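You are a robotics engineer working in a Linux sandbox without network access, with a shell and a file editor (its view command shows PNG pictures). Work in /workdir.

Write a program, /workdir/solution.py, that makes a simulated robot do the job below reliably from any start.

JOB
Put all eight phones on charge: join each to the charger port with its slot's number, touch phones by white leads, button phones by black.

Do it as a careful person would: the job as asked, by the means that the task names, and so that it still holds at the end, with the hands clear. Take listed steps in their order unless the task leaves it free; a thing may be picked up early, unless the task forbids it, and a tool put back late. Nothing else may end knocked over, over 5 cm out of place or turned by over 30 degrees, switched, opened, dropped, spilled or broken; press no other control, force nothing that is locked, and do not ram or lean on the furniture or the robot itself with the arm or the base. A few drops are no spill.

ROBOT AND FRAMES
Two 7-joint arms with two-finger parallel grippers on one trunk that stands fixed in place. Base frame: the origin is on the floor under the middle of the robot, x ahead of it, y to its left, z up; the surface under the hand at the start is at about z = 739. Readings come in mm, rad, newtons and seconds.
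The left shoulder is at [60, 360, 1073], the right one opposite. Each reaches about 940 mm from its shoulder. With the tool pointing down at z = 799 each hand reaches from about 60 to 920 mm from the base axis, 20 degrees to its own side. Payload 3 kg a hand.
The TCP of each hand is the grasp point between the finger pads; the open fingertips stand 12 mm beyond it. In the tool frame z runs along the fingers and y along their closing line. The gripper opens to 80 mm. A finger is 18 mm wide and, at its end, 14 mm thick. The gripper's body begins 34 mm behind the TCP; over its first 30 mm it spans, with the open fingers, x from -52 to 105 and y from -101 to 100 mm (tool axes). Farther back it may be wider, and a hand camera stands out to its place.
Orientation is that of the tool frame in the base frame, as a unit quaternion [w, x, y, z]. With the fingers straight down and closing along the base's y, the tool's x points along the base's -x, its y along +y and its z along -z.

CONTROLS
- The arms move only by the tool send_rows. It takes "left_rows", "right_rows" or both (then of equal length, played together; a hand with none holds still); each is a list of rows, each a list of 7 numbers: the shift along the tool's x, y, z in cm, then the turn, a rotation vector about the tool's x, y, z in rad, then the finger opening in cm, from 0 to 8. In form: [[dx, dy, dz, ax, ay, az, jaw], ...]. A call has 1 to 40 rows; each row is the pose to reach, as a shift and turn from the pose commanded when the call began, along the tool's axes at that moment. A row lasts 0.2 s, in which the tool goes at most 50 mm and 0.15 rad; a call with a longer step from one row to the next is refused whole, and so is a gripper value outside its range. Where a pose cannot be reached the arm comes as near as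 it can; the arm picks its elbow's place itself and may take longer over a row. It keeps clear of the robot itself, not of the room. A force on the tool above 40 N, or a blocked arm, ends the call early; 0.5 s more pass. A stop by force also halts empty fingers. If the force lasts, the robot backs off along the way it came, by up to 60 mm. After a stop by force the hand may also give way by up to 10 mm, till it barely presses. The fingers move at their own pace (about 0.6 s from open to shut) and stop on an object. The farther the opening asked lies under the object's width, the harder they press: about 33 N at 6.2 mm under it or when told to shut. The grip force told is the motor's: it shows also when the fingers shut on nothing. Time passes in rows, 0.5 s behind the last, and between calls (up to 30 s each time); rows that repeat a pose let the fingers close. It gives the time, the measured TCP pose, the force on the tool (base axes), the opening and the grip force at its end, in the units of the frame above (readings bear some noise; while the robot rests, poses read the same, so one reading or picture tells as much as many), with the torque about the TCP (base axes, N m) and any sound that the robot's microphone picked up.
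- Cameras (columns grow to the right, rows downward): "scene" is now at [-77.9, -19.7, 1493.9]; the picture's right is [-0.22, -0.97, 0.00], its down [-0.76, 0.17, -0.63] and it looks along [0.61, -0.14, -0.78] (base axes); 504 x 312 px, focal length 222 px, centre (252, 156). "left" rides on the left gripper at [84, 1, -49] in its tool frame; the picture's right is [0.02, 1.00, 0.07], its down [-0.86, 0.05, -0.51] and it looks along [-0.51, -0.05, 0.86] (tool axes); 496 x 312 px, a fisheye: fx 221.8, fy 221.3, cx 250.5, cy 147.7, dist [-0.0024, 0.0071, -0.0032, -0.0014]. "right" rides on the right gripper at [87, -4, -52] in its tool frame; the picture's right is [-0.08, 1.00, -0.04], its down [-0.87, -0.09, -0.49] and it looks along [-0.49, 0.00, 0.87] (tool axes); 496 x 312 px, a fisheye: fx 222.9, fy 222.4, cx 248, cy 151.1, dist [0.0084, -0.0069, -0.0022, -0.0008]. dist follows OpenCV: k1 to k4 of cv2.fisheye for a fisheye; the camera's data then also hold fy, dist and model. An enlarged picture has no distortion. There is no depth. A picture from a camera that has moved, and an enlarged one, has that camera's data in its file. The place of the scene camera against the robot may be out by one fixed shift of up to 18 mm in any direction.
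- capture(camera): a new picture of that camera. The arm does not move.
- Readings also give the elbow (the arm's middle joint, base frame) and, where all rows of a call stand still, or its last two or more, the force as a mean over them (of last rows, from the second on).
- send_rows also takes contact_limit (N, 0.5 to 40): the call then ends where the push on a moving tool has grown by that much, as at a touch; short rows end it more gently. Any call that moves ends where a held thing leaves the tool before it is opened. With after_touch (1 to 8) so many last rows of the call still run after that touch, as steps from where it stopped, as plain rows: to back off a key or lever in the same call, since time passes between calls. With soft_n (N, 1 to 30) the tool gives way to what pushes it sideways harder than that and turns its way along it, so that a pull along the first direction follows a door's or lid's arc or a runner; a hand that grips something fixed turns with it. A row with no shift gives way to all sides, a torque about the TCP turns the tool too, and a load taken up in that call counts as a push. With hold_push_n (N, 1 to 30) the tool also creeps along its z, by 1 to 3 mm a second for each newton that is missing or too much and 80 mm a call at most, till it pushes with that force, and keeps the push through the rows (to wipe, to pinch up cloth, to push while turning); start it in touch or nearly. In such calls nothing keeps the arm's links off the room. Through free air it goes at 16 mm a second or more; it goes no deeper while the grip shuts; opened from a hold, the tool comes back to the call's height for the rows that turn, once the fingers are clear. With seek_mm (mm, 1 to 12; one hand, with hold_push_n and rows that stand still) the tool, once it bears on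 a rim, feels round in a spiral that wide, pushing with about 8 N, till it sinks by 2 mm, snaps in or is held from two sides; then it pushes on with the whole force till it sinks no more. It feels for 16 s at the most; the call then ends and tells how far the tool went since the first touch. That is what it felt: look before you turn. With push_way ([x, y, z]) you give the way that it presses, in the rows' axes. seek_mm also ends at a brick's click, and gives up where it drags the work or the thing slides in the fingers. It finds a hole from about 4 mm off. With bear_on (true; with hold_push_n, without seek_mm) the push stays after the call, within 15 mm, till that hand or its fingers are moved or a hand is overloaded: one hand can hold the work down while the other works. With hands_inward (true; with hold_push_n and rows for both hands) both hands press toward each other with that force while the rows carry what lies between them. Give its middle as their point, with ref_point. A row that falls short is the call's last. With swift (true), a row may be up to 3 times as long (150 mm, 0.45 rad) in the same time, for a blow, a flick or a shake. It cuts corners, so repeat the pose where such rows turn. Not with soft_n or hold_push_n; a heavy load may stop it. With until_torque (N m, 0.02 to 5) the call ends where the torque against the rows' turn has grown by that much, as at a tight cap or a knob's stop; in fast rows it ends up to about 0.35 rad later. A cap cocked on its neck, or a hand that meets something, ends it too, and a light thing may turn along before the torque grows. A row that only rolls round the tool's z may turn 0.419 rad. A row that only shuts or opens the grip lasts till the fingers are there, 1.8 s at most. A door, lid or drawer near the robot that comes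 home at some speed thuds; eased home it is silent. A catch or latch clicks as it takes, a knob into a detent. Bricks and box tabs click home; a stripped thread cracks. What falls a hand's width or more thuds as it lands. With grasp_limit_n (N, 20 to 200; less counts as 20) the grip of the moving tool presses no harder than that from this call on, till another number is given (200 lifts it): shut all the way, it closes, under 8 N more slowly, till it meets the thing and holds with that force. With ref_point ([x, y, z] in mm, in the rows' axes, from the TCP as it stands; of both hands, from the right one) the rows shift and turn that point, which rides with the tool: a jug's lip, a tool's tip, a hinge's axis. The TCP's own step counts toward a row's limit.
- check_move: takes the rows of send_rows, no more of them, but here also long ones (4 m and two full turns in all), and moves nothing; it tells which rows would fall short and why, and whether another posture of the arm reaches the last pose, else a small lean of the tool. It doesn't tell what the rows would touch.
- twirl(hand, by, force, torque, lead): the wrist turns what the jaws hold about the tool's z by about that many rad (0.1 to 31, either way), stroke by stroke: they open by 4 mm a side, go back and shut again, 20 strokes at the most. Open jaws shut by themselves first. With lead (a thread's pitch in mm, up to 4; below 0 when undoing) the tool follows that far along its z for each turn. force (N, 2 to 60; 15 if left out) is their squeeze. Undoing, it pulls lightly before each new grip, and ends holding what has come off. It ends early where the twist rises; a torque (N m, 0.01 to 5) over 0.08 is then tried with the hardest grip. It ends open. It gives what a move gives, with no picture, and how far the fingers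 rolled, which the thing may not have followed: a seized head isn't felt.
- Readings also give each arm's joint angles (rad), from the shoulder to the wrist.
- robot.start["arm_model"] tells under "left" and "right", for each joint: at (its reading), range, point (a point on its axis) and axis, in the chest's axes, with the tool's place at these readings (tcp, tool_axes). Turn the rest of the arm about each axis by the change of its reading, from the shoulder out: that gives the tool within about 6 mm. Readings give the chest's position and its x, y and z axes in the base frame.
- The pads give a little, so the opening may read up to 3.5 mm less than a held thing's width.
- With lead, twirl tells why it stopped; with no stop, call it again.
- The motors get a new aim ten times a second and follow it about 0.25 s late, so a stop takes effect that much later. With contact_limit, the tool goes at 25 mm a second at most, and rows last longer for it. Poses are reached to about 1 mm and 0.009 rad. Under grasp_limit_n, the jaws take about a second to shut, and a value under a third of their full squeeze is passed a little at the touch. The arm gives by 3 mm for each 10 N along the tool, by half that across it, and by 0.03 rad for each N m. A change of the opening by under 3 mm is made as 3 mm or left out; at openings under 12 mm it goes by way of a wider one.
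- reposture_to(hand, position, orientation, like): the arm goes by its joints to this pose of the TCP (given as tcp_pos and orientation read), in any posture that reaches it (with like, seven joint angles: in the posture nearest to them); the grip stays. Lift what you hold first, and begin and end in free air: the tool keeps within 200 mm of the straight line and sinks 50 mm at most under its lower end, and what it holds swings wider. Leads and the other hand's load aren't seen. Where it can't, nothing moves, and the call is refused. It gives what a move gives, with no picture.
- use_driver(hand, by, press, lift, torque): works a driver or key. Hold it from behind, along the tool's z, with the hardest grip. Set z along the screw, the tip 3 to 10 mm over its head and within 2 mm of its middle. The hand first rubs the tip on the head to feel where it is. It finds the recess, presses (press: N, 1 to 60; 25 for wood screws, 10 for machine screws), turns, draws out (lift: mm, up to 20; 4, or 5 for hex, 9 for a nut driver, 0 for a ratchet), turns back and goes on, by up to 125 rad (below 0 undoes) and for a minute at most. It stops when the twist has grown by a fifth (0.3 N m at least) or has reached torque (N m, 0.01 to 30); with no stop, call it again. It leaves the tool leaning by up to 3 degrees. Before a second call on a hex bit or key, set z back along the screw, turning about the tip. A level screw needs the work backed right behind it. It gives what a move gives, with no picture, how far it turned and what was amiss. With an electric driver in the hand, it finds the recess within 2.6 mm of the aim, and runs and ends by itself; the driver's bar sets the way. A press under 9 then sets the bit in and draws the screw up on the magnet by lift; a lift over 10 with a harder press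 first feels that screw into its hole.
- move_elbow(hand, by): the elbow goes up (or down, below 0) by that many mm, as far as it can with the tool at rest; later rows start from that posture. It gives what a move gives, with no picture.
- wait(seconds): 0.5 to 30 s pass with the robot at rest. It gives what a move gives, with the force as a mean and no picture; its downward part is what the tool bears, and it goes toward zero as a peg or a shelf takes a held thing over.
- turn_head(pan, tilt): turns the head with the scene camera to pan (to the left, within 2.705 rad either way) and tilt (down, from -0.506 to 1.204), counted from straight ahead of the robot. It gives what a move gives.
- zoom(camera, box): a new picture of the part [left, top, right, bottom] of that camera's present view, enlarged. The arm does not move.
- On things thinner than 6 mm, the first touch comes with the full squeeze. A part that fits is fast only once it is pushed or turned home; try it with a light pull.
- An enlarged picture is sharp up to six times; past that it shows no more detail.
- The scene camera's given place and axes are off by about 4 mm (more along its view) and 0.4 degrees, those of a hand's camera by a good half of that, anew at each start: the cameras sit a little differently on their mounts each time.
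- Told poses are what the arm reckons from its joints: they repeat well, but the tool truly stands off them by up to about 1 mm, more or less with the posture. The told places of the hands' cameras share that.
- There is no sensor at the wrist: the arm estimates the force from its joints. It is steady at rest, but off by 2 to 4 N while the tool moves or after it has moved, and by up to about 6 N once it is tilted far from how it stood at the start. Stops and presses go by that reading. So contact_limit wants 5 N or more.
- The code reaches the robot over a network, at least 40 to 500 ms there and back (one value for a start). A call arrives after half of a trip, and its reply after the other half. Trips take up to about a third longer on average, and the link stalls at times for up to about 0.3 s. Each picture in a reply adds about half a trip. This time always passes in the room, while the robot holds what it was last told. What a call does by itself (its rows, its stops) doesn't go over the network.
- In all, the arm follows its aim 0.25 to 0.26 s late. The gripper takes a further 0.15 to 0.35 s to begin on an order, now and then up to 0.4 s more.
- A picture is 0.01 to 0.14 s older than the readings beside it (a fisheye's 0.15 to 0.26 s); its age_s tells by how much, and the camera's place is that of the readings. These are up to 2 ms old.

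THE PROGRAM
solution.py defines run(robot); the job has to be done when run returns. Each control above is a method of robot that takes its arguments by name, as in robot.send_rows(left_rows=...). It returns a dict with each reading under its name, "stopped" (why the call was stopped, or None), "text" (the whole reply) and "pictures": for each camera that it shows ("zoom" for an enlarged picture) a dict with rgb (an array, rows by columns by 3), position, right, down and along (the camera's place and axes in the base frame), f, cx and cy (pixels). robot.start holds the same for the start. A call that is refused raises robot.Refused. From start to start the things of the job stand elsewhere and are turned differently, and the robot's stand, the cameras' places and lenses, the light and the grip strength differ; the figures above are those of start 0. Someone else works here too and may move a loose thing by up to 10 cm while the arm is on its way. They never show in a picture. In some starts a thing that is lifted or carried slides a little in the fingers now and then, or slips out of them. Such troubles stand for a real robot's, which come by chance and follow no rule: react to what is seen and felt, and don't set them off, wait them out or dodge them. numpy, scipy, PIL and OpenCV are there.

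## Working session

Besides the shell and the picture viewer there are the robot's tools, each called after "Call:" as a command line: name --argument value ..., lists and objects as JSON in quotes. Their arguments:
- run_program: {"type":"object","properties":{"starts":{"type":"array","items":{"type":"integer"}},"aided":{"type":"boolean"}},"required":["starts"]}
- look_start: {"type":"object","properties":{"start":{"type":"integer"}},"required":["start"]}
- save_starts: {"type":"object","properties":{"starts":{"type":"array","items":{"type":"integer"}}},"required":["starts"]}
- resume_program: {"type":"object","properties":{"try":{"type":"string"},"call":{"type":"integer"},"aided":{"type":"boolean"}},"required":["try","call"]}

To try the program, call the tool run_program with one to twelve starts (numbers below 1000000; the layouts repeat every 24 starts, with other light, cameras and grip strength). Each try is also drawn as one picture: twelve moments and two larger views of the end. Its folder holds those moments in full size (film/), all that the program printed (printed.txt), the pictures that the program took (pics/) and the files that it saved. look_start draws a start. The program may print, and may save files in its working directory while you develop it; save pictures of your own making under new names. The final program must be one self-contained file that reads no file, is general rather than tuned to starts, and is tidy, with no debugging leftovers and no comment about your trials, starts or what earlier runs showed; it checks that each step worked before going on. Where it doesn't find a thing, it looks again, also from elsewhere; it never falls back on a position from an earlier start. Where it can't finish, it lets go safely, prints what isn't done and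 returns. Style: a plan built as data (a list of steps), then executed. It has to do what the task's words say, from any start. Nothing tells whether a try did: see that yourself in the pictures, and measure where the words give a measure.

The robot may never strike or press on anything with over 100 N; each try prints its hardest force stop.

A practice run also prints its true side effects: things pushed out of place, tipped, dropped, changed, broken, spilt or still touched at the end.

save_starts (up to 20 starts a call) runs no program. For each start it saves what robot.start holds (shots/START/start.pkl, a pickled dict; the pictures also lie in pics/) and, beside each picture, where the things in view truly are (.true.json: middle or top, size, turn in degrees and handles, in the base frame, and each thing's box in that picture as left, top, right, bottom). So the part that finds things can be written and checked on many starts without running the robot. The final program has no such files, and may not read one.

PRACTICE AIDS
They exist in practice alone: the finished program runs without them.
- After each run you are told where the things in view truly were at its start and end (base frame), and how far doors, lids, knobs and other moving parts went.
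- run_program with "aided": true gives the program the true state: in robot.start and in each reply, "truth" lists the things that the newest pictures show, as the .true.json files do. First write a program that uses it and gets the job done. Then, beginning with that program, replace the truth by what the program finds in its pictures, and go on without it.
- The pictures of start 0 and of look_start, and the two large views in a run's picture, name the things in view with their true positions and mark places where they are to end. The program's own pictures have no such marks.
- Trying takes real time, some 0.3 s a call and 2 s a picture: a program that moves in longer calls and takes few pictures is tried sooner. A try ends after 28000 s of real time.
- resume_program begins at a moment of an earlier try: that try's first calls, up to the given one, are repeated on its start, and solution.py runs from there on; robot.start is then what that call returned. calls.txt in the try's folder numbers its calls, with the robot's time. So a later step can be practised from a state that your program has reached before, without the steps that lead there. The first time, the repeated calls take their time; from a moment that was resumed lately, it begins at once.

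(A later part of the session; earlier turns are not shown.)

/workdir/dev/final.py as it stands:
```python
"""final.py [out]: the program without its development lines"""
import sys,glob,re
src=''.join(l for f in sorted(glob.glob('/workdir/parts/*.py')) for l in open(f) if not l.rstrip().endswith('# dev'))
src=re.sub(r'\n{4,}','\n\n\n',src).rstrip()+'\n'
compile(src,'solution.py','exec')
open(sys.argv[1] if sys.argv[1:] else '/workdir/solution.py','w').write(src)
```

```bash
cd /workdir && python dev/final.py /tmp/fin.py; python dev/chk.py /tmp/fin.py; wc -l parts/*.py; diff -r parts parts_044 | head -300
```

```text
2039 lines; longest 122
   138 parts/10_head.py
    48 parts/15_dev.py
    71 parts/20_model.py
    94 parts/30_kin.py
   131 parts/40_view.py
   340 parts/50_arm.py
    94 parts/60_station.py
   193 parts/65_chart.py
   632 parts/70_handle.py
   411 parts/80_job.py
  2152 total
diff -r parts/70_handle.py parts_044/70_handle.py
63c63
<         fits.append((replace(plug, kind=kind, place=place, yaw=yaw, pitch=pitch, roll=roll), score))
---
>         fits.append((Plug(kind, plug.colour, place, yaw, plug.likeness, pitch, roll), score))
94c94
< EDGE_STANCES = [(0, -0.3), (0, -0.1), (0, -0.47)]
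---
> EDGE_STANCES = [(0, -0.3), (0, -0.1)]
204,209d203
< def take_aim(arm, hold):
<     """From above a hold on a plug, set the hold by a closer look."""
<     plug = hold.plug = look_closer(arm, hold.plug, raised(hold.pose(), 70))
<     hold.centre, hold.yaw, hold.jaw = plug.at(-hold.behind), plug.yaw, plug.kind.width + 9
< 
< 
211a206,210
>     if hold.behind < BODY:
>         plug = hold.plug = look_closer(arm, hold.plug, raised(hold.pose(), 70))
>         hold.centre, hold.yaw, hold.jaw = plug.at(-hold.behind), plug.yaw, plug.kind.width + 9
>         if kind not in (None, plug.kind):
>             raise Setback("the plug is of another kind")
214,216c213,214
<     if (arm.follow([raised(pose, 30), raised(pose, 20), raised(pose, 12)])
<             and arm.follow([raised(pose, 4)], pace=1.0, contact_limit=6)):
<         arm.follow([raised(pose, -4.3)], pace=0.35, contact_limit=6)
---
>     if arm.follow([raised(pose, 30), raised(pose, 20), raised(pose, 12)]):
>         arm.follow([raised(pose, -6)], pace=1.0, contact_limit=6)
diff -r parts/80_job.py parts_044/80_job.py
185,186c185
<         if hold.behind < BODY:
<             take_aim(arm, hold)
---
>         on_top = way.lifts and hold.snags < 0.3
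195c194
<         self.laid = place if way.lifts and hold.snags < 0.3 else None
---
>         self.laid = place if on_top else None
199,200c198,201
<     def pass_and_plug_in(self, chart, plug, start, place, mouth, way_on):
<         """Take a plug as it lies, pass it to the right hand and seat it; False if it can't be taken so.
---
>     def pass_and_plug_in(self, chart, plug, place, mouth, way_on):
>         """Take a plug as it lies, pass it to the right hand and seat it; False if it can't be taken so."""
>         def start(hold):
>             return lifted_clear(hold) if plug.kind is CHARGER_PLUG else hold.opening[0][0]
202,203d202
<         start tells for a hold where the left hand goes first, on its way to the meeting place.
<         """
205c204
<             held = held_pose(hold.plug, hold.pose(), hold.plug.on_edge * np.pi / 2)
---
>             held = held_pose(plug, hold.pose(), plug.on_edge * np.pi / 2)
208,221c207,211
<         for _ in range(2):
<             arm, hold, _, _ = self.reach_for([self.left], front_holds(chart, plug, self.obstacles), ways)
<             if not arm:
<                 break
<             take_aim(arm, hold)
<             if hold.plug.kind is not plug.kind:
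<                 raise Setback("the plug is of another kind")
<             plug = hold.plug
<             if any(ways(hold)):
<                 meeting = hold_out(arm, hold, start(hold), place)
<                 plug_in(self.right, plug.kind, take_over(self.right, plug.kind, meeting, way_on), way_on.ending, mouth)
<                 return True
<             note("REAIM")  # dev
<         return False
---
>         arm, hold, _, _ = self.reach_for([self.left], front_holds(chart, plug, self.obstacles), ways)
>         if arm:
>             meeting = hold_out(self.left, hold, start(hold), place)
>             plug_in(self.right, plug.kind, take_over(self.right, plug.kind, meeting, way_on), way_on.ending, mouth)
>         return bool(arm)
276c266
<         if self.pass_and_plug_in(chart, plug, lifted_clear, self.meeting_place(20, 200, HANGING), port, way_on):
---
>         if self.pass_and_plug_in(chart, plug, self.meeting_place(20, 200, HANGING), port, way_on):
310,314d299
<         def start(hold):
<             """After a failed try the lead is first drawn up high, in case its cord is caught round its plug."""
<             return port + (-30, 110, 290) if tried_before else hold.opening[0][0]
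< 
<         tried_before = bool(self.tried)
323c308
<                     and self.pass_and_plug_in(chart, plug, start, place, socket, to_socket(socket, plug.kind, place))):
---
>                     and self.pass_and_plug_in(chart, plug, place, socket, to_socket(socket, plug.kind, place))):
381c366
< TRIES = 9
---
> TRIES = 6
```

```bash
cd /workdir && cat parts/80_job.py
```

```text
# ---------------------------------------------------------------- the ways of a lead

HANGING = 435.0   # a lead held this high hangs clear of the bench
LANE_END = 400.0


def spots(xs, ys):
    return list(grid(xs, ys, [0]).reshape(-1, 3))


def lifted_clear(hold):
    """Where the hand lifts a lead off the bench: away from the rack, and from the edges if another may fall off it."""
    x, y = (70, np.copysign(290, hold.centre[1])) if len(hold.plug.crossings) else hold.centre[:2]
    return vec(np.clip(x, -70, 180), y if x < -40 else np.sign(y) * max(abs(y), 270), HANGING - min(hold.behind, 160))


def hanging_over(spot):
    return spot + vec(-40, 35, HANGING), attitude(-2.3, 0)


def to_port(arm, port, far_end):
    """The way to set the hanging lead's end down by a spot and lay the lead toward the port.

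    The hand comes down as far in front as it can, so that all other cords stay behind it.
    """
    for ahead in (55, 42, 30, 18):
        ending = way_in(port, CHARGER_PLUG, [(-18 - 0.4 * ahead, 30, 95), (-ahead, 12, 25), (-18, 3, 14)])
        if np.sum(arm.strains(arm.postures(ending), in_steps(ending, 40, 0.25)) < 0.6) > 3:
            break
    if ahead < 55: note("AHEAD", ahead)  # dev
    hang = hanging_over(far_end)
    middle = vec(-70, (hang[0][1] + 2 * ending[0][0][1]) / 3, 200), attitude(-2.5, 0)
    return Way([], [hang, hang, raised(hang, -95), middle], ending)


def to_socket(socket, kind, start):
    ending = way_in(socket, kind, [(-25, 0, 60), (-5, 0, 15)])
    middle = vec(-20, (start[1] + socket[1]) / 2, ending[0][0][2])
    return Way([], [(middle, attitude(np.pi, -0.2))], ending)


def laying_out(hold, side, spot):
    """Ways to lift a lead clear and lay it along the bench, with its plug on a spot and its cord toward one side."""
    high = lifted_clear(hold)
    if hold.behind > SHORT_END:
        yaw, hang, last = hold.plug.yaw, spot + vec(0, 15 * side, high[2]), spot + 140 * side * EY
    else:
        yaw, last = hold.yaw, spot + side * min(hold.behind, 60) * EY
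        hang = vec(np.clip(spot[0], -90, 0), side * (min(side * spot[1] + 280, LANE_END) - 70), high[2])
    corner = vec(-70, high[1], high[2]) if side * hang[1] < 200 else (high + hang) / 2
    behind_rack = [raised(hold.pose(), 220)] * int(hold.centre[0] > 150 and abs(hold.centre[1]) < 270)
    least = wrapped(-side * np.pi / 2 - yaw)
    for turned in (least, least - np.copysign(2 * np.pi, least))[:1 + (abs(least) > 2)]:
        aloft = [(place, hold.tool(share * turned, 0)) for place, share in zip((high, corner, hang), (0, 0.5, 1))]
        if len(hold.plug.crossings):
            aloft.insert(1, raised(aloft[0], min(220, 550 - high[2])))   # out of any loop that leans on it
        end = hold.pose(last, turned)
        yield Way(hold.opening, [*behind_rack, *aloft, aloft[-1], raised(aloft[-1], -75)], [raised(end, 60), end])


def shifting(hold, spot, yaw):
    """The way to lay a plugged lead's free end on a spot."""
    end = hold.pose(spot - hold.behind * heading(yaw), wrapped(yaw - hold.yaw))
    return Way(hold.opening, [], [shifted(end, 70 * EZ - 70 * heading(yaw)), end])


def along_bench(hold, places, height):
    path = [raised(hold.pose(place), height) for place in (hold.centre, *places)]
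    return Way(hold.opening, [], [*hold.opening, *path], lifts=False)


def dragging(hold):
    """Ways to draw a lead over the bench, from the wall into the open."""
    for y in np.sign(hold.centre[1]) * vec(400, 370):
        places = [vec(x, y, 0) for x in (min(hold.centre[0], 235), 150 - 0.7 * hold.behind)]
        yield along_bench(hold, places, 1.5 if hold.jaw else 0)


def sliding(hold, chart):
    """Ways to slide a lead out from under others, to where the bench is clearest."""
    cord, others = chart.cord(hold.plug), cv2.GaussianBlur(chart.others(hold.plug), (0, 0), 10)
    weights = 1 + 2 * (np.abs(4 * np.arange(len(cord)) - FOLD) < 50)

    def cost(shift):
        there = cord + shift
        astray = ((there[:, 0] > AT_WALL) | (there[:, 0] < -150) | (np.abs(there[:, 1]) > 430)
                  | (gap(there[:, None], 0, [*CHARGER, RACK]) < 10))
        return weights @ (10 * chart.read(others, there) + astray) + np.linalg.norm(shift) / 20

    shifts = [length * heading(angle) for length in (75, 120) for angle in np.arange(12) * np.pi / 6]
    return [along_bench(hold, [hold.centre + shift], 10) for shift in sorted(shifts, key=cost)]


# ---------------------------------------------------------------- the job

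class Job:
    def __init__(self, robot):
        self.robot = robot
        self.arms = self.left, self.right = Arm(robot, "left"), Arm(robot, "right")
        self.left.other, self.right.other = self.right, self.left
        self.random = np.random.default_rng(0)
        self.sockets = SOCKETS
        self.in_port = {}      # port number: the spot to which its lead's end was laid
        self.in_phone = set()
        self.lane = None       # the latest chart of the left side
        self.tried = []        # the spots and holds used for the present lead
        self.laid = None       # where a plug was last laid, on top of all others
        self.other_ends = []   # where the other leads' phone plugs lay when the present lead was taken

    def clear_view(self):
        for arm in self.arms:
            if not arm.swing(PARKED):
                raise Setback(f"the {arm.name} arm can't be parked")

    def find_station(self):
        find_station(self.robot, self.arms)
        self.dev_shots()  # dev

    def calibrate(self):
        self.sockets = calibrate(self.arms)

    def dev_shots(self):  # dev
        v = View(self.robot.start["pictures"]["scene"], self.left.frame)  # dev
        for p in ((0, 0, 45), (128, 88, 160), (128, -88, 160)): c = v.pixels(vec(*p)).round().astype(int); self.robot.zoom(camera="scene", box=np.r_[c - (42, 26), c + (42, 26)].tolist())  # dev

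    @property
    def obstacles(self):
        """What is in the way of a hand at the bench, with the plugs that stand in the charger."""
        return FIXTURES + [box(PORTS[n] - (12, 10, 0), PORTS[n] + (12, 10, 60)) for n in self.in_port]

    def meeting_place(self, least, most, height):
        """A place in front of the charger, as near to the robot's middle as y may be."""
        origin, axes = self.left.frame
        middle = (vec(origin[0] - 120, -30, 0) - origin) @ axes
        return vec(-120, np.clip(middle[1], least, most), height)

    def wear(self, spot, reach=60):
        """How often places near this one have been tried in vain."""
        return sum(max(0, 1 - np.linalg.norm((spot - earlier)[:2]) / reach) for earlier in self.tried)

    def charts(self, colour, stands):
        """Charts from one stand after another, each given with its side of the bench."""
        return filter(None, (survey(self.arms, side, stand, colour) for side, stand in stands))

    def reach_for(self, arms, holds, ways):
        """Bring an arm above the first hold from which it can go one of its ways."""
        for hold in holds:
            able = [arm for arm in sorted(arms, key=lambda arm: -arm.side * hold.centre[1])
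                    if len(arm.postures(hold.opening))]
            for arm, way, *plans in best_plans((arm, way) for way in islice(ways(hold), 4) for arm in able):
                arm.other.park()
                chain = arm.set_out(way, *plans)
                if chain:
                    self.tried.append(hold.centre)
                    note("reach", arm.name, hold.plug.colour, hold.plug.kind.width, hold.centre, np.degrees(hold.yaw), "hold", hold.behind, hold.skew, hold.lift, "to", way.ending[-1][0])  # dev
                    return arm, hold, way, chain
        return None, None, None, None

    def crossings(self, chart, plug):
        """Where other leads may lie on a loose one; none count once it has been moved four times."""
        if self.laid is not None:
            nearest = min(chart.chargers + chart.ends, key=lambda other: np.linalg.norm(other.place - self.laid))
            if np.linalg.norm(plug.place - self.laid) < min(120, 50 + np.linalg.norm(nearest.place - self.laid)):
                return []
        found = chart.crossings(plug) if len(self.tried) < 8 else []  # dev
        if len(found): note("CROSSED", plug.place, found[0], found[-1])  # dev
        return chart.crossings(plug) if len(self.tried) < 8 else []

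    def move_lead(self, chart, plugs, laying):
        """Take the lead of one of the plugs and lay it elsewhere; returns where."""
        def ways(hold):
            if hold.behind > BODY and hold.centre[0] > AT_WALL:
                return dragging(hold)
            return sliding(hold, chart) if hold.snags > 0.5 and not self.tried else laying(hold)

        rated = [(drawback + 600 * hold.snags + 150 * self.wear(hold.centre, 30) + self.random.uniform(0, 15), hold)
                 for plug in plugs for drawback, hold in any_holds(chart, plug, self.obstacles)]
        holds = [hold for _, hold in sorted(rated, key=lambda pair: pair[0])]
        if any(len(p.crossings) for p in plugs): note("holds", [(h.behind, int(10 * h.snags), int(r)) for r, h in sorted(rated, key=lambda pair: pair[0])[:60:10]])  # dev
        arm, hold, way, chain = self.reach_for(self.arms, holds[:20] + holds[20:100:4], ways)
        if not arm:
            note("NOROOM", len(holds))  # dev
            return None
        note("move_lead", arm.name, hold.plug.colour, hold.plug.kind.width, "drag" * (not way.lifts), "rake" * (not hold.jaw))  # dev
        if hold.behind < BODY:
            take_aim(arm, hold)
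        rise = take_hold(arm, hold)
        if way.lifts:
            carry(arm, [hold.opening[0], *chain])
            lay_down(arm, raised(way.ending[-1], rise + 2))
        else:
            arm.follow([raised(pose, rise) for pose in way.ending[2:]], pace=12)
            release(arm)
        place = nested(way.ending[-1], relative(hold.plug.pose, hold.pose()))[0] * (1, 1, 0)
        self.laid = place if way.lifts and hold.snags < 0.3 else None
        self.tried.append(way.ending[-1][0])
        return place

    def pass_and_plug_in(self, chart, plug, start, place, mouth, way_on):
        """Take a plug as it lies, pass it to the right hand and seat it; False if it can't be taken so.

        start tells for a hold where the left hand goes first, on its way to the meeting place.
        """
        def ways(hold):
            held = held_pose(hold.plug, hold.pose(), hold.plug.on_edge * np.pi / 2)
            return (way for way, _ in offers(hold, held, start(hold), place))

        for _ in range(2):
            arm, hold, _, _ = self.reach_for([self.left], front_holds(chart, plug, self.obstacles), ways)
            if not arm:
                break
            take_aim(arm, hold)
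            if hold.plug.kind is not plug.kind:
                raise Setback("the plug is of another kind")
            plug = hold.plug
            if any(ways(hold)):
                meeting = hold_out(arm, hold, start(hold), place)
                plug_in(self.right, plug.kind, take_over(self.right, plug.kind, meeting, way_on), way_on.ending, mouth)
                return True
            note("REAIM")  # dev
        return False

    def end_spots(self, number, chart, plug, farthest):
        """Spots for the free end of the lead with this plug, up to so far beside a port, the best first."""
        port = PORTS[number]

        def cost(spot):
            nearer = farthest - (spot - port)[1]
            confusion = sum(np.linalg.norm(spot - other) < 55 for other in self.other_ends)
            crowding = chart.littered(spot, np.pi / 2, (-40, 50), (0.5, 45), plug)
            return nearer / 150 + abs(spot[0] + 88 + nearer / 5) / 70 + confusion + crowding / 400 + self.wear(spot)

        ys = port[1] + np.arange(farthest, 69, -26)
        return sorted(spots([-115, -100, -88], ys) + spots([-60], ys[ys > 210]), key=cost)

    def loose_plugs(self, colour):
        """Charts with plugs of loose leads, charger plugs if any show. The left side is cleared first."""
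        def hopeful(plugs):
            return sorted((plug for plug in plugs if self.wear(plug.place, 20) < 2), key=lambda plug: plug.place[0])

        stands = [OVER_SIDE if colour == "white" and not self.tried else OVER_LANE, OVER_BACK, OVER_SIDE]
        for chart in self.charts(colour, [(side, stand) for stand in stands for side in (1, -1)]):
            self.lane = chart if chart.side > 0 else self.lane
            if hopeful(chart.ends) and not hopeful(chart.chargers):
                others = self.charts(colour, [(chart.side, OVER_BACK)])
                chart = next((other for other in others if hopeful(other.chargers)), chart)
            for plugs in filter(None, (hopeful(chart.chargers), hopeful(chart.ends))):
                yield chart, plugs

    def lay_ready(self, chart, plugs):
        """Move one of the leads to where the left hand can take its plug; False if no hand has room."""
        side = 1 if plugs[0].place[1] > -60 else -1

        def cost(spot):
            hands = [(spot + vec(0, -15, 12), attitude(np.pi / 2 + spring, 0)) for spring in (-0.6, 0, 0.6)]
            cramped = sum(hand_gap(hand, self.obstacles) < 20 for hand in hands)
            return (cramped / 2 + abs(spot[1] - 190) / 400 + abs(spot[0] + 80) / 100 + self.wear(spot)
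                    + (self.lane or chart).littered(spot, np.pi / 2, (-35, 36), (0.5, 40), plugs[0]) / 300)

        best = sorted(spots([-115, -85], [30, 90, 150, 210]) + spots([-50, 0][:1 + side], [215]), key=cost)[:3]
        return self.move_lead(
            chart, plugs, lambda hold: (way for spot in best for way in laying_out(hold, side, spot))) is not None

    def leave_port(self, number):
        """Withdraw the right hand the way it came, so that a cord that it takes along falls on the bench."""
        self.left.park()
        self.right.travel(self.right.postures([hanging_over(self.in_port[number])]))

    def take_to_port(self, number, chart, plug):
        """Plug a loose lead into a port; False if its plug can't be taken as it lies."""
        port, own_end = PORTS[number], chart.partner(plug)
        self.other_ends = [end.place for end in chart.ends if end is not own_end]
        far_end = self.end_spots(number, chart, plug, 200)[0]
        note("far end", far_end)  # dev
        way_on = to_port(self.right, port, far_end)
        if self.pass_and_plug_in(chart, plug, lifted_clear, self.meeting_place(20, 200, HANGING), port, way_on):
            self.in_port[number], self.tried, self.laid = far_end, [], None
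            self.leave_port(number)
        return number in self.in_port

    def plug_charger(self, number):
        for _ in range(5):
            for chart, plugs in self.loose_plugs(COLOURS[number]):
                for plug in plugs:
                    plug.crossings = self.crossings(chart, plug)
                ready = [plug for plug in plugs if plug.kind is CHARGER_PLUG and chart.side > 0
                         and self.wear(plug.place, 10) <= 1 and min(plug.crossings, default=CORD) > FOLD + 35]
                if any(self.take_to_port(number, chart, plug) for plug in ready):
                    return
                if self.lay_ready(chart, plugs):
                    break
            else:
                break
        raise Setback(f"no {COLOURS[number]} lead could be laid ready")

    def free_end(self, number):
        """A chart with the phone plug of the lead in that port, if it shows."""
        port, expected = PORTS[number], self.in_port[number]
        for chart in self.charts(COLOURS[number], [(1, OVER_LANE), (1, OVER_SIDE), (-1, OVER_LANE)]):
            taken = [chart.partner(plug) for plug in chart.chargers]
            taken += [end for end in chart.ends for place in self.other_ends if np.linalg.norm(end.place - place) < 8]
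            merits = {end: end.likeness + 0.1 * unit(end.place - port) @ heading(end.yaw)
                      - np.linalg.norm(end.place - expected) / 4000
                      for end in chart.ends if end not in taken and np.linalg.norm(end.place - port) < CORD + 30}
            if merits and len(chart.ends) > len(chart.chargers) - (chart.side > 0):
                return chart, max(merits, key=merits.get)
        return None, None

    def plug_phone(self, number):
        def start(hold):
            """After a failed try the lead is first drawn up high, in case its cord is caught round its plug."""
            return port + (-30, 110, 290) if tried_before else hold.opening[0][0]

        tried_before = bool(self.tried)
        port, socket = PORTS[number], self.sockets[number]
        place = self.meeting_place(port[1] - 100, port[1] + 170, 230)
        for _ in range(4):
            chart, plug = self.free_end(number)
            if not plug or self.wear(plug.place, 20) > 2.5:
                break
            note("free end", plug.place, np.degrees(plug.yaw), "off", plug.place - self.in_port[number])  # dev
            if (self.wear(plug.place, 10) <= 1
                    and self.pass_and_plug_in(chart, plug, start, place, socket, to_socket(socket, plug.kind, place))):
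                return self.in_phone.add(number)
            best = self.end_spots(number, chart, plug, 278)[:3]
            laid = self.move_lead(chart, [plug],
                                  lambda hold: (shifting(hold, spot, bearing(spot - port)) for spot in best))
            if laid is None:
                break
            self.in_port[number] = laid
            if "pop" in self.left.heard + self.right.heard:
                raise Setback("the lead was pulled out of its port")
        pull_out(self.right, port)
        raise Setback("the lead's free end could not be taken")

    def connect(self, number):
        try:
            if number not in self.in_port:
                self.plug_charger(number)
                snapshot(self, self.index)  # dev
            self.plug_phone(number)
            self.tried, self.laid = [], None
            self.robot.zoom(camera="scene", box=[170, 80, 334, 200])  # dev
        except (Setback, self.robot.Refused):
            import sys; note("SETBACK", sys.exc_info()[1])  # dev
            self.free_hands(number)
            if "pop" in self.left.heard + self.right.heard:
                self.in_port.pop(number, None)
            self.left.heard = self.right.heard = ""
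            raise

    def way_down(self, arm, number):
        """Places by which a lead that is given up comes clear of the others and down to the bench."""
        if "pop" in self.left.heard + self.right.heard:
            self.in_port.pop(number, None)
        if number in self.in_port:
            return [PORTS[number] + (-50, 0, 320), PORTS[number] + (-75, 150, 240), self.in_port[number]]
        hang = vec(-85, 120 + 210 * arm.side, HANGING)
        return [hang, hang - 100 * EZ, vec(-85, 120, 0)]

    def free_hands(self, number):
        """Lay down what a hand still holds."""
        for arm in self.arms:
            for _ in range(2):
                if arm.jaw == 0 and arm.opening > 0.4 and arm.position[2] > 40:
                    with suppress(Setback):
                        put_down(arm, self.way_down(arm, number))
            if arm.jaw == 0 or arm.position[2] < 100:
                release(arm)

    def withdraw(self):
        for arm in self.arms:
            arm.park()
        self.dev_shots()  # dev
        self.robot.zoom(camera="scene", box=[190, 90, 314, 190])  # dev


PLAN = [("clear_view",), ("find_station",), ("calibrate",),
        *(("connect", number) for number in range(8, 0, -1)),
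        ("withdraw",)]
TRIES = 9


def carry_out(job, name, arguments):
    """Try a step a few times; returns what kept it from working, if anything did."""
    trouble = None
    for _ in range(TRIES):
        note("STEP", name, *arguments)  # dev
        snapshot(job, job.index)  # dev
        try:
            getattr(job, name)(*arguments)
            return None
        except (Setback, job.robot.Refused) as setback:
            note("setback", setback)  # dev
            trouble = setback
    return trouble


def run(robot):
    job, prepared = Job(robot), True
    robot, job, first = dev_start(robot)  # dev
    for name, *arguments in PLAN:
        job.index = PLAN.index((name, *arguments))  # dev
        if job.index < first: continue  # dev
        trouble = carry_out(job, name, arguments) if prepared or name == "withdraw" else "an earlier step failed"
        if trouble:
            print("Not done:", name, *arguments, f"({trouble})")
            prepared &= name == "connect"
def run(robot, run=run):  # dev
    try: run(robot)  # dev
    except Exception: import traceback; note("CRASH"); print(traceback.format_exc()[-700:])  # dev
```

```bash
cd /workdir && sed -n 1,330p parts/70_handle.py
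```

```text
# ---------------------------------------------------------------- seeing a plug

def outermost(width, thick, radius, way):
    """The point of a rounded cross-section that lies farthest in a direction."""
    return np.sign(way) * vec(0, width / 2 - radius, thick / 2 - radius) + radius * way


def plug_edges(kind, eyes, whole=True):
    """The outlines (n, m, 2, 3) of a plug, or of its front, from the eyes (n, 3), all in its own frame."""
    toward = unit(eyes * (0, 1, 1))
    aside = np.cross(toward, EX)
    body, pin = (kind.width, kind.thick, BODY_ROUND), (kind.pin_width, kind.pin_thick, kind.pin_round)
    tip = np.subtract(pin, kind.pin_round * vec(1, 1, 0.5))
    tip_ridge = outermost(*tip, toward) * np.sign(kind.pin - eyes[:, :1]) + kind.pin * EX
    front_ridge = np.where(eyes[:, :1] > 0, outermost(*pin, toward), outermost(*body, toward))
    back_ridge = outermost(*body, toward) - BODY_ROUND * toward - BODY * EX
    edges = []
    for way in (aside, -aside):
        side, pin_side = outermost(*body, way), outermost(*pin, way)
        edges += [(side - near * EX, side - far * EX)
                  for near, far in ((1, 4), (4, 7), (7, 12), (12, 17), (17, 22))[:5 if whole else 2]]
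        edges += [(pin_side + x * EX, pin_side + (x + 0.33 * kind.pin) * EX) for x in kind.pin * vec(0.22, 0.55)]
        edges += [(tip_ridge, outermost(*tip, way) + kind.pin * EX),
                  (front_ridge, np.where(eyes[:, :1] > 0, pin_side, side))]
        edges += [(back_ridge, side - BODY_ROUND * way - BODY * EX),
                  (2.65 * way - (BODY + 2) * EX, 2.3 * way - (BODY + SLEEVE - 1) * EX)] * whole
    return np.moveaxis(np.array(edges), 2, 0)


def fit_plug(views, kind, pose, limits, doubts=0.01, front_only=()):
    """The plug's pose near a given one, and how well it shows; some views may show its front only.

    The limits are shifts along its axes and turns about them, counted at the middle of its body.
    Where views of its front are to tell its distance, the third shift runs along the first view's sight.
    """
    ways = np.array([*pose[1].T[:2], unit(pose[0] - views[0].place) if front_only else pose[1][:, 2]])

    def poses(values):
        axes = pose[1] @ turn(values[:, 3:] * (0, 1, 1)) @ turn(values[:, 3:] * (1, 0, 0))
        return pose[0] + (values[:, :3] - BODY / 2 * EX) @ ways + BODY / 2 * axes[..., 0], axes

    def outline(view, values):
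        places, axes = poses(values)
        eyes = ((view.place - places)[:, None] @ axes)[:, 0]
        edges = plug_edges(kind, eyes, view not in front_only)
        return places[:, None, None] + edges @ np.swapaxes(axes, 1, 2)[:, None]

    values, score = fit_outline(views, outline, limits, limits[:2].max(), doubts)
    found = tuple(part[0] for part in poses(values[None]))
    note("fit", views[0].picture["call"], kind.width, score, values[:3], np.degrees(values[3:]))  # dev
    keep(f"fit{views[0].picture['call']}" if pose[1][2, 0] < -0.8 else f"lie{kind.width:.0f}_{views[0].picture['call']}", (*views, kind.width, found, pose, limits))  # dev
    return found, score


def recognise(views, plug, *stages):
    """The lying plug that the views show near a supposed one, fitted within ever closer limits, and how well."""
    fits = []
    for kind in (CHARGER_PLUG, PHONE_PLUGS[plug.colour]):
        place, axes = plug.pose
        for limits in stages:
            (place, axes), score = fit_plug(views, kind, (vec(*place[:2], 6.5), axes), limits)
        yaw, pitch, roll = Rotation.from_matrix(axes).as_euler("ZYX")
        fits.append((replace(plug, kind=kind, place=place, yaw=yaw, pitch=pitch, roll=roll), score))
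    best = max(fits, key=lambda fit: fit[1])[0]; note("identify" if len(stages) == 1 else "lies", plug.colour, plug.kind.width, plug.likeness, "is", best.kind.width, *[f[1] for f in fits], best.place, np.degrees([best.yaw, best.pitch, best.roll]))  # dev
    return max(fits, key=lambda fit: fit[1] + 0.005 * (fit[0].kind is plug.kind))


def look_closer(arm, plug, above):
    """The plug as it shows from two places above it."""
    forward, aside = (unit(axis * (1, 1, 0)) for axis in above[1].T[:2])
    shifts = [-55 * forward + 25 * aside, -55 * forward - 25 * aside, 45 * aside, -45 * aside, 45 * forward]
    views = []
    for pose in next((pair for pair in ([shifted(above, shift), above] for shift in shifts)
                      if arm.can_follow(pair, 12)), [above]):
        if not arm.follow([pose], jaw=70):
            raise Setback("the hand met something above the plug")
        views.append(arm.look(plug.at(-9), 36))
    stages = vec(7, 6, 3.3, 1.57, 0.2, 0.15), vec(2, 2, 3.3, 1.57, 0.25, 0.06)
    plug, score = recognise(views, plug, *stages)
    on_its_tip, tip_score = recognise(views, replace(plug, pitch=0.55), *stages)
    if max(score, tip_score) < 0.3:
        raise Setback("the plug is not where it was")
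    if tip_score > score + 0.03: note("NOSEDOWN")  # dev
    return on_its_tip if tip_score > score + 0.03 else plug


# ---------------------------------------------------------------- taking hold of a lead

PADS_GIVE = 0.5
SHORT_END = 115.0   # a lead held farther behind its plug hangs down by both ends
AT_WALL = 190.0
# Turn and lift of a hand that takes a plug by its front and leaves the rest of it to the other hand.
FLAT_STANCES = [(0, -0.1), (np.pi, 0), (0, 0.25), (np.pi, -0.25), (0, 0.45)]
EDGE_STANCES = [(0, -0.3), (0, -0.1), (0, -0.47)]
# Turn, opening and drawback of a hand that takes a cord.
CORD_STANCES = [(0, 9, 230), *((skew, 17 + 22 * abs(np.tan(skew)), 134 + 50 * abs(skew)) for skew in span(0.75, 0.25))]


def finger_drop(tool):
    """How far the fingers reach under the TCP."""
    return 12 * abs(tool[2, 2]) + 9 * abs(tool[2, 0])


@dataclass
class Hold:
    """A place to take a lead, so far behind the root of a plug's pin; yaw is the way toward its tip.

    With a jaw of 0 the shut fingers come down beside the cord, to rake it along.
    """
    plug: Plug
    behind: float
    centre: np.ndarray
    yaw: float
    skew: float
    lift: float
    jaw: float

    def tool(self, turned, lift):
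        return attitude(self.yaw + self.skew + turned, lift)

    def pose(self, centre=None, turned=0.0):
        tool = self.tool(turned, self.lift)
        centre = self.centre if centre is None else centre
        return vec(*(centre - 5 * tool[:, 2])[:2], finger_drop(tool)), tool

    @property
    def opening(self):
        return [raised(self.pose(), 100), self.pose()]

    def litter(self, chart):
        """How much of any lead lies where the fingers come down."""
        return chart.littered(self.centre, self.yaw + self.skew, (-10, 11), (self.jaw / 2 - 1, self.jaw / 2 + 15))

    def has_room(self, obstacles):
        return hand_gap(self.pose(), obstacles, self.jaw) > (2 if 0 < self.jaw < 15 else 4)

    @property
    def snags(self):
        """From 0 to 1: how likely a lead that lies across is to slide into the cord's bend as this one is lifted."""
        reach = abs(self.behind - FOLD)
        before_bend = np.sign(self.behind - FOLD) * np.subtract(self.plug.crossings, FOLD)
        return np.clip(before_bend[before_bend < reach] / 70 + 0.5, 0, min(reach / 70, 1)).max(initial=0)


def front_holds(chart, plug, obstacles):
    holds = [Hold(plug, 5 * abs(lift) - 2.5, plug.at(2.5 - 5 * abs(lift)), plug.yaw, skew, lift, plug.kind.width + 9)
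             for skew, lift in (EDGE_STANCES if plug.on_edge else FLAT_STANCES)]
    note("front", plug.kind.width, plug.place, np.degrees(plug.yaw), [(h.litter(chart), round(hand_gap(h.pose(), obstacles))) for h in holds])  # dev
    return [hold for hold in holds if hold.litter(chart) < 10 and hold.has_room(obstacles)]


def any_holds(chart, plug, obstacles):
    """The places on a plug and its cord where the hand has room, each with its drawback."""
    cord = chart.cord(plug)
    grips = [(60, Hold(plug, 11, plug.at(-11), plug.yaw, 0, 0, plug.kind.width + 9))]
    for i in range(12, 94, 2):
        behind, yaw = 4 * i, bearing(cord[i - 2] - cord[i + 2])
        if chart.read(chart.clutter, cord[i - 2:i + 3]).min() < 0.5:
            continue
        alone = chart.littered(cord[i], yaw, (-14, 15), (0.5, 9), plug) < 12
        for skew, jaw, drawback in CORD_STANCES if alone and behind < 280 else ():
            drawback += behind if behind <= SHORT_END else 160 + 1.5 * abs(behind - FOLD)
            grips.append((drawback, Hold(plug, behind, cord[i], yaw, skew, 0, jaw)))
        if AT_WALL < cord[i, 0] < cord[int(FOLD / 2) - i, 0] - 15 and abs(np.sin(yaw)) > 0.7:
            inside = cord[i] + (12 + 14 * abs(np.cos(yaw))) * EX
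            grips.append((400 + 0.3 * abs(behind - FOLD), Hold(plug, FOLD, inside, np.pi, 0, 0, 0)))
    holds = []
    for drawback, grip in grips:
        litter = grip.litter(chart)
        for lift in (0, 0.25, -0.25, -0.45) if litter < (130 if grip.behind < BODY else 10 if grip.jaw else 40) else ():
            holds += [(drawback + 2 * litter + abs(lift) * (100 + 400 * abs(grip.skew)),
                       replace(grip, skew=grip.skew + flip, lift=lift)) for flip in (0, np.pi)]
    return [(drawback, hold) for drawback, hold in holds if hold.has_room(obstacles)]


def check_grip(arm, kind=None):
    """Make sure that the fingers hold a plug of that kind (the right ones by its edges), or any part of a lead."""
    least, most = (kind.thick - 1.8, np.hypot(kind.width, kind.thick)) if kind else (0.4, 19)
    if kind and arm.name == "right":
        least, most = kind.width - 2.3, most if kind.pin_round else kind.width + 0.2
    if not least < arm.opening < most:
        raise Setback("the fingers do not hold what they should")


def close_on(arm, kind=None):
    arm.glide(jaw=0, rest=2)
    note("closed", arm.name, kind and kind.width, arm.opening, arm.reading("finger_force"), arm.force)  # dev
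    check_grip(arm, kind)


def reach_and_close(arm, poses, jaw, kind=None):
    """Go along the poses and shut the fingers on a plug, or else draw back."""
    arm.glide(jaw=jaw, rest=3)
    try:
        if not arm.follow(poses[1:], pace=5, contact_limit=10):
            raise Setback("the fingers met something on their way to the plug")
        close_on(arm, kind)
    except Setback:
        arm.glide(jaw=jaw, rest=2)
        arm.follow(poses[-2::-1])
        raise


def take_aim(arm, hold):
    """From above a hold on a plug, set the hold by a closer look."""
    plug = hold.plug = look_closer(arm, hold.plug, raised(hold.pose(), 70))
    hold.centre, hold.yaw, hold.jaw = plug.at(-hold.behind), plug.yaw, plug.kind.width + 9


def take_hold(arm, hold, kind=None):
    """From above a hold, feel the way down to the bench and shut the fingers; returns how high they stand."""
    pose = hold.pose()
    arm.glide(jaw=hold.jaw, rest=3)
    if (arm.follow([raised(pose, 30), raised(pose, 20), raised(pose, 12)])
            and arm.follow([raised(pose, 4)], pace=1.0, contact_limit=6)):
        arm.follow([raised(pose, -4.3)], pace=0.35, contact_limit=6)
    rise = arm.measured()[0][2] - pose[0][2] + (0.7 if hold.behind < BODY else 0.3)
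    note("touch", rise, arm.force)  # dev
    if rise > 6.5:
        raise Setback("the fingers met something above the bench")
    arm.follow([raised(pose, rise)])
    if hold.jaw:
        close_on(arm, kind)
    return rise


def carry(arm, stops, kind=None):
    """Take what the fingers hold through poses or postures."""
    for stop in stops:
        if isinstance(stop, tuple):
            arrived = arm.follow([stop])
        else:
            arrived = arm.swing(stop) or not arm.reply["stopped"] and arm.follow([arm.linkage.pose(stop)])
        if not arrived:
            raise Setback("the hand was stopped with the lead")
        if "pop" in arm.reply.get("heard", ""):
            raise Setback("the lead was pulled out of its port")
        if np.linalg.norm(arm.force) > 9: note("FORCE", arm.force)  # dev
        check_grip(arm, kind)


def release(arm):
    """Open the fingers and go up. A cord is let go from a little height, or it may spring up onto a finger."""
    if arm.opening < 6:
        arm.glide(vec(*arm.position[:2], max(arm.position[2], 52)), pace=10)
    arm.glide(jaw=min(max(arm.opening + 10, 20), 80), rest=3)
    arm.glide(arm.position + 15 * EZ)
    room = gap(placed(HAND[FINGERS], arm.position, arm.tool), HAND[FINGERS, 3], FIXTURES)
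    arm.glide(jaw=np.clip(10 + 2 * room, arm.jaw, 80), rest=3)
    arm.glide(vec(*arm.position[:2], max(arm.position[2], 112)), pace=30)


def lay_down(arm, pose):
    """Lower a lead gently to the bench, or till its cord is taut, and let go."""
    arm.follow([pose], pace=5, contact_limit=8)
    if np.linalg.norm(arm.position - pose[0]) > 12: note("EARLY", arm.position - pose[0], arm.force)  # dev
    release(arm)


def put_down(arm, places):
    """Take the lead by some places to a spot on the bench and let go of it, if there is a way."""
    note("PUT DOWN", arm.name, arm.opening, places[-1])  # dev
    arm.other.park()
    for turned in (0, 0.8, -0.8, 1.6, -1.6):
        tool = turn(EZ * turned) @ plumb(arm.tool)
        low = places[-1] + 38 * EZ, tool
        through = [(arm.position + vec(-40, 0, 60), plumb(arm.tool)), *((place, tool) for place in places[:-1])]
        chain = arm.onward(through, [raised(low, 70), low])
        if chain:
            carry(arm, chain)
            return lay_down(arm, low)


# ---------------------------------------------------------------- from hand to hand

SLANT = 0.6   # of the right hand's fingers against the plug, so that its cord passes the gripper
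IN_HAND = turn(EY * SLANT) @ vec(-2, 0, 25), turn(EY * SLANT) @ np.column_stack([EZ, -EY, EX])


def meetings(place):
    """Poses in which a plug can pass from the left hand to the right, with its cord hanging between them."""
    between = turn(EX * (np.pi / 2 - SLANT) / 2) @ np.column_stack([-EZ, EX, -EY])
    return [(place + ahead * EX, turn(EY * tilt) @ between) for tilt in (0.9, 1.15, 0.65, -0.7) for ahead in (0, 25)]


def drawn_back(pose):
    return shifted(pose, -70 * pose[1][:, 2])


def taking(meeting):
    """The right hand's way to a plug that is held out: square to its face, which keeps the cord behind the fingers."""
    pose = holding(meeting, IN_HAND)
    return [shifted(pose, 60 * meeting[1][:, 2]), pose]


def roll_in_grip(plug, opening):
    """How a plug is rolled between the fingers: mostly flat or on edge, but it may jam by its corners."""
    kind, rolls = plug.kind, np.radians(span(90, 3))
    across = np.column_stack([0 * rolls, np.cos(rolls), np.sin(rolls)])
    widths = 2 * np.sum(outermost(kind.width, kind.thick, BODY_ROUND, across) * across, 1)
    doubts = (((widths - PADS_GIVE - opening) / 0.4) ** 2 + (np.sin(rolls - plug.roll) / 0.3) ** 2
              + 4 * (np.abs(np.sin(2 * rolls)) > 0.01))
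    return np.pi / 4 * (opening > kind.width + 0.8) if kind.pin_round else rolls[doubts.argmin()]


def held_pose(plug, tool_pose, roll=0.0):
    """The pose in the tool frame that a lying plug takes when the fingers shut on it."""
    place, axes = relative(plug.pose, tool_pose)
    along = unit(axes[:, 0] * (1, 0, 1))
    squared = np.column_stack([along, EY, np.cross(along, EY)])
    return place * (1, 0, 1), squared @ turn(EX * roll)


def offers(hold, held, start, place):
    """Ways for the left hand from a hold, by a start, to a meeting; each with the plug's pose there."""
    tool, rolls = hold.tool(0, 0), np.radians(range(0, 360, 90 if hold.plug.kind.pin_round else 180))
    for meeting in meetings(place):
        sides = [holding((meeting[0], meeting[1] @ turn(EX * roll)), held) for roll in rolls]
        offer = max(sides, key=lambda pose: pose[1][:, 2] @ (meeting[1][:, 2] - 0.5 * EZ))
        taker = [ball(*sphere) for sphere in zip(placed(HAND, *holding(meeting, IN_HAND)), HAND[:, 3])]
        least = wrapped(bearing(plumb(offer[1])[:, 0]) - bearing(tool[:, 0]))
        for turned in (least, least - np.copysign(2 * np.pi, least)) if hand_gap(offer, taker[16:]) > 5 else ():
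            through = [(start + share * (meeting[0] - start), turn(EZ * share * turned) @ tool)
                       for share in np.linspace(0, 1, 4)]
            yield Way(hold.opening, through, [offer, drawn_back(offer)]), meeting


def hold_out(arm, hold, start, place):
    """From above a plug, take it by its front and hold it out at a meeting; returns its pose there."""
    def offer(roll, from_bench):
```

```bash
cd /workdir && cat dev/mk.py; cat parts/15_dev.py; python dev/mk.py 035_start66 597; tail -5 solution.py
```

```text
"""mk.py [run call] [extra.py]: builds solution.py, with the state for a resume"""
import sys,glob,base64,re
a=sys.argv[1:]
src=''.join(open(f).read() for f in sorted(glob.glob('/workdir/parts/*.py')))
if a and a[-1].endswith('.py'): src+='\n'+open(a.pop()).read()
if a:
    run,call=a[0],int(a[1])
    n=max(k for k in (int(re.findall(r'state(\d+)',f)[0]) for f in glob.glob(f'/workdir/runs/{run}/state*.pkl')) if k<=call)
    src=src.replace('RESUME = None',f'RESUME = ({call}, {base64.b64encode(open(f"/workdir/runs/{run}/state{n}.pkl","rb").read())!r})')
    print('state',n)
compile(src,'solution.py','exec')
open('/workdir/solution.py','w').write(src)
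import pickle, time  # dev
np.set_printoptions(precision=2, suppress=True, linewidth=200)  # dev
LOG = []  # dev
CALLS = [0, 0.0]  # dev
def note(*a):  # dev
    LOG.append(f"[{CALLS[0]} {CALLS[1]:.0f}s] " + " ".join(f"{x:.2f}" if isinstance(x, (float, np.floating)) else str(x) for x in a))  # dev
    if CALLS[0]: open("log.txt", "w").write("\n".join(LOG) + "\n")  # dev
    elif 'STEP' not in LOG[-1]: print(LOG[-1])  # dev
def keep(name, thing):  # dev
    if CALLS[0]: pickle.dump([{k: v for k, v in t.__dict__.items() if k != "blurred"} if isinstance(t, View) else t for t in thing] if isinstance(thing, tuple) else thing, open(f"{name}.pkl", "wb"))  # dev
class Counting:  # dev
    def __init__(self, robot): self._r = robot  # dev
    def __getattr__(self, n):  # dev
        v = getattr(self._r, n)  # dev
        if n in ("start", "Refused"): return v  # dev
        def f(**k):  # dev
            CALLS[0] += 1  # dev
            try: r = v(**k)  # dev
            except self._r.Refused as e: note("REFUSED", n, str(e)[:150]); raise  # dev
            CALLS[1] = r.get("clock", CALLS[1])  # dev
            with open("trace.pkl", "ab") as out: pickle.dump((CALLS[0], n, k, {a: b for a, b in r.items() if a != "pictures"}), out)  # dev
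            for p in (r.get("pictures") or {}).values(): p["call"] = CALLS[0]  # dev
            if r.get("stopped") and "contact_limit" not in k: note("STOPPED", n, r["stopped"])  # dev
            if r.get("heard") and r["heard"] != "snap": note("HEARD", n, r["heard"])  # dev
            return r  # dev
        return f  # dev
RESUME = None  # dev
def snapshot(job, index):  # dev
    start = {k: v for k, v in job.robot.start.items() if k not in ("truth", "text")}  # dev
    start["pictures"] = {n: dict(p, rgb=p["rgb"].shape) for n, p in start["pictures"].items()}  # dev
    keep(f"state{CALLS[0]}", dict(index=index, start=start, job={k: v for k, v in job.__dict__.items() if k not in ("robot", "arms", "left", "right", "lane")},  # dev
         arms={a.name: {k: v for k, v in a.__dict__.items() if k not in ("robot", "other", "reply", "linkage", "random", "lens")} for a in job.arms}))  # dev
def dev_start(robot):  # dev
    robot = Counting(robot)  # dev
    if not RESUME: return robot, Job(robot), 0  # dev
    import base64  # dev
    state, now = pickle.loads(base64.b64decode(RESUME[1])), robot.start  # dev
    for p in state["start"]["pictures"].values(): p["rgb"] = np.zeros(p["rgb"], np.uint8)  # dev
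    robot.start = state["start"]  # dev
    job = Job(robot)  # dev
    job.__dict__.update(state["job"])  # dev
    CALLS[:] = RESUME[0], now["clock"]  # dev
    for a in job.arms:  # dev
        a.__dict__.update(state["arms"][a.name])  # dev
        a.reply = now if "left_tcp_pos" in now else robot.wait(seconds=0.5)  # dev
        a.set_frame(a.frame)  # dev
        a.jaw = min(a.opening, 80)  # dev
    return robot, job, state["index"]  # dev
state 597
            print("Not done:", name, *arguments, f"({trouble})")
            prepared &= name == "connect"
def run(robot, run=run):  # dev
    try: run(robot)  # dev
    except Exception: import traceback; note("CRASH"); print(traceback.format_exc()[-700:])  # dev
```

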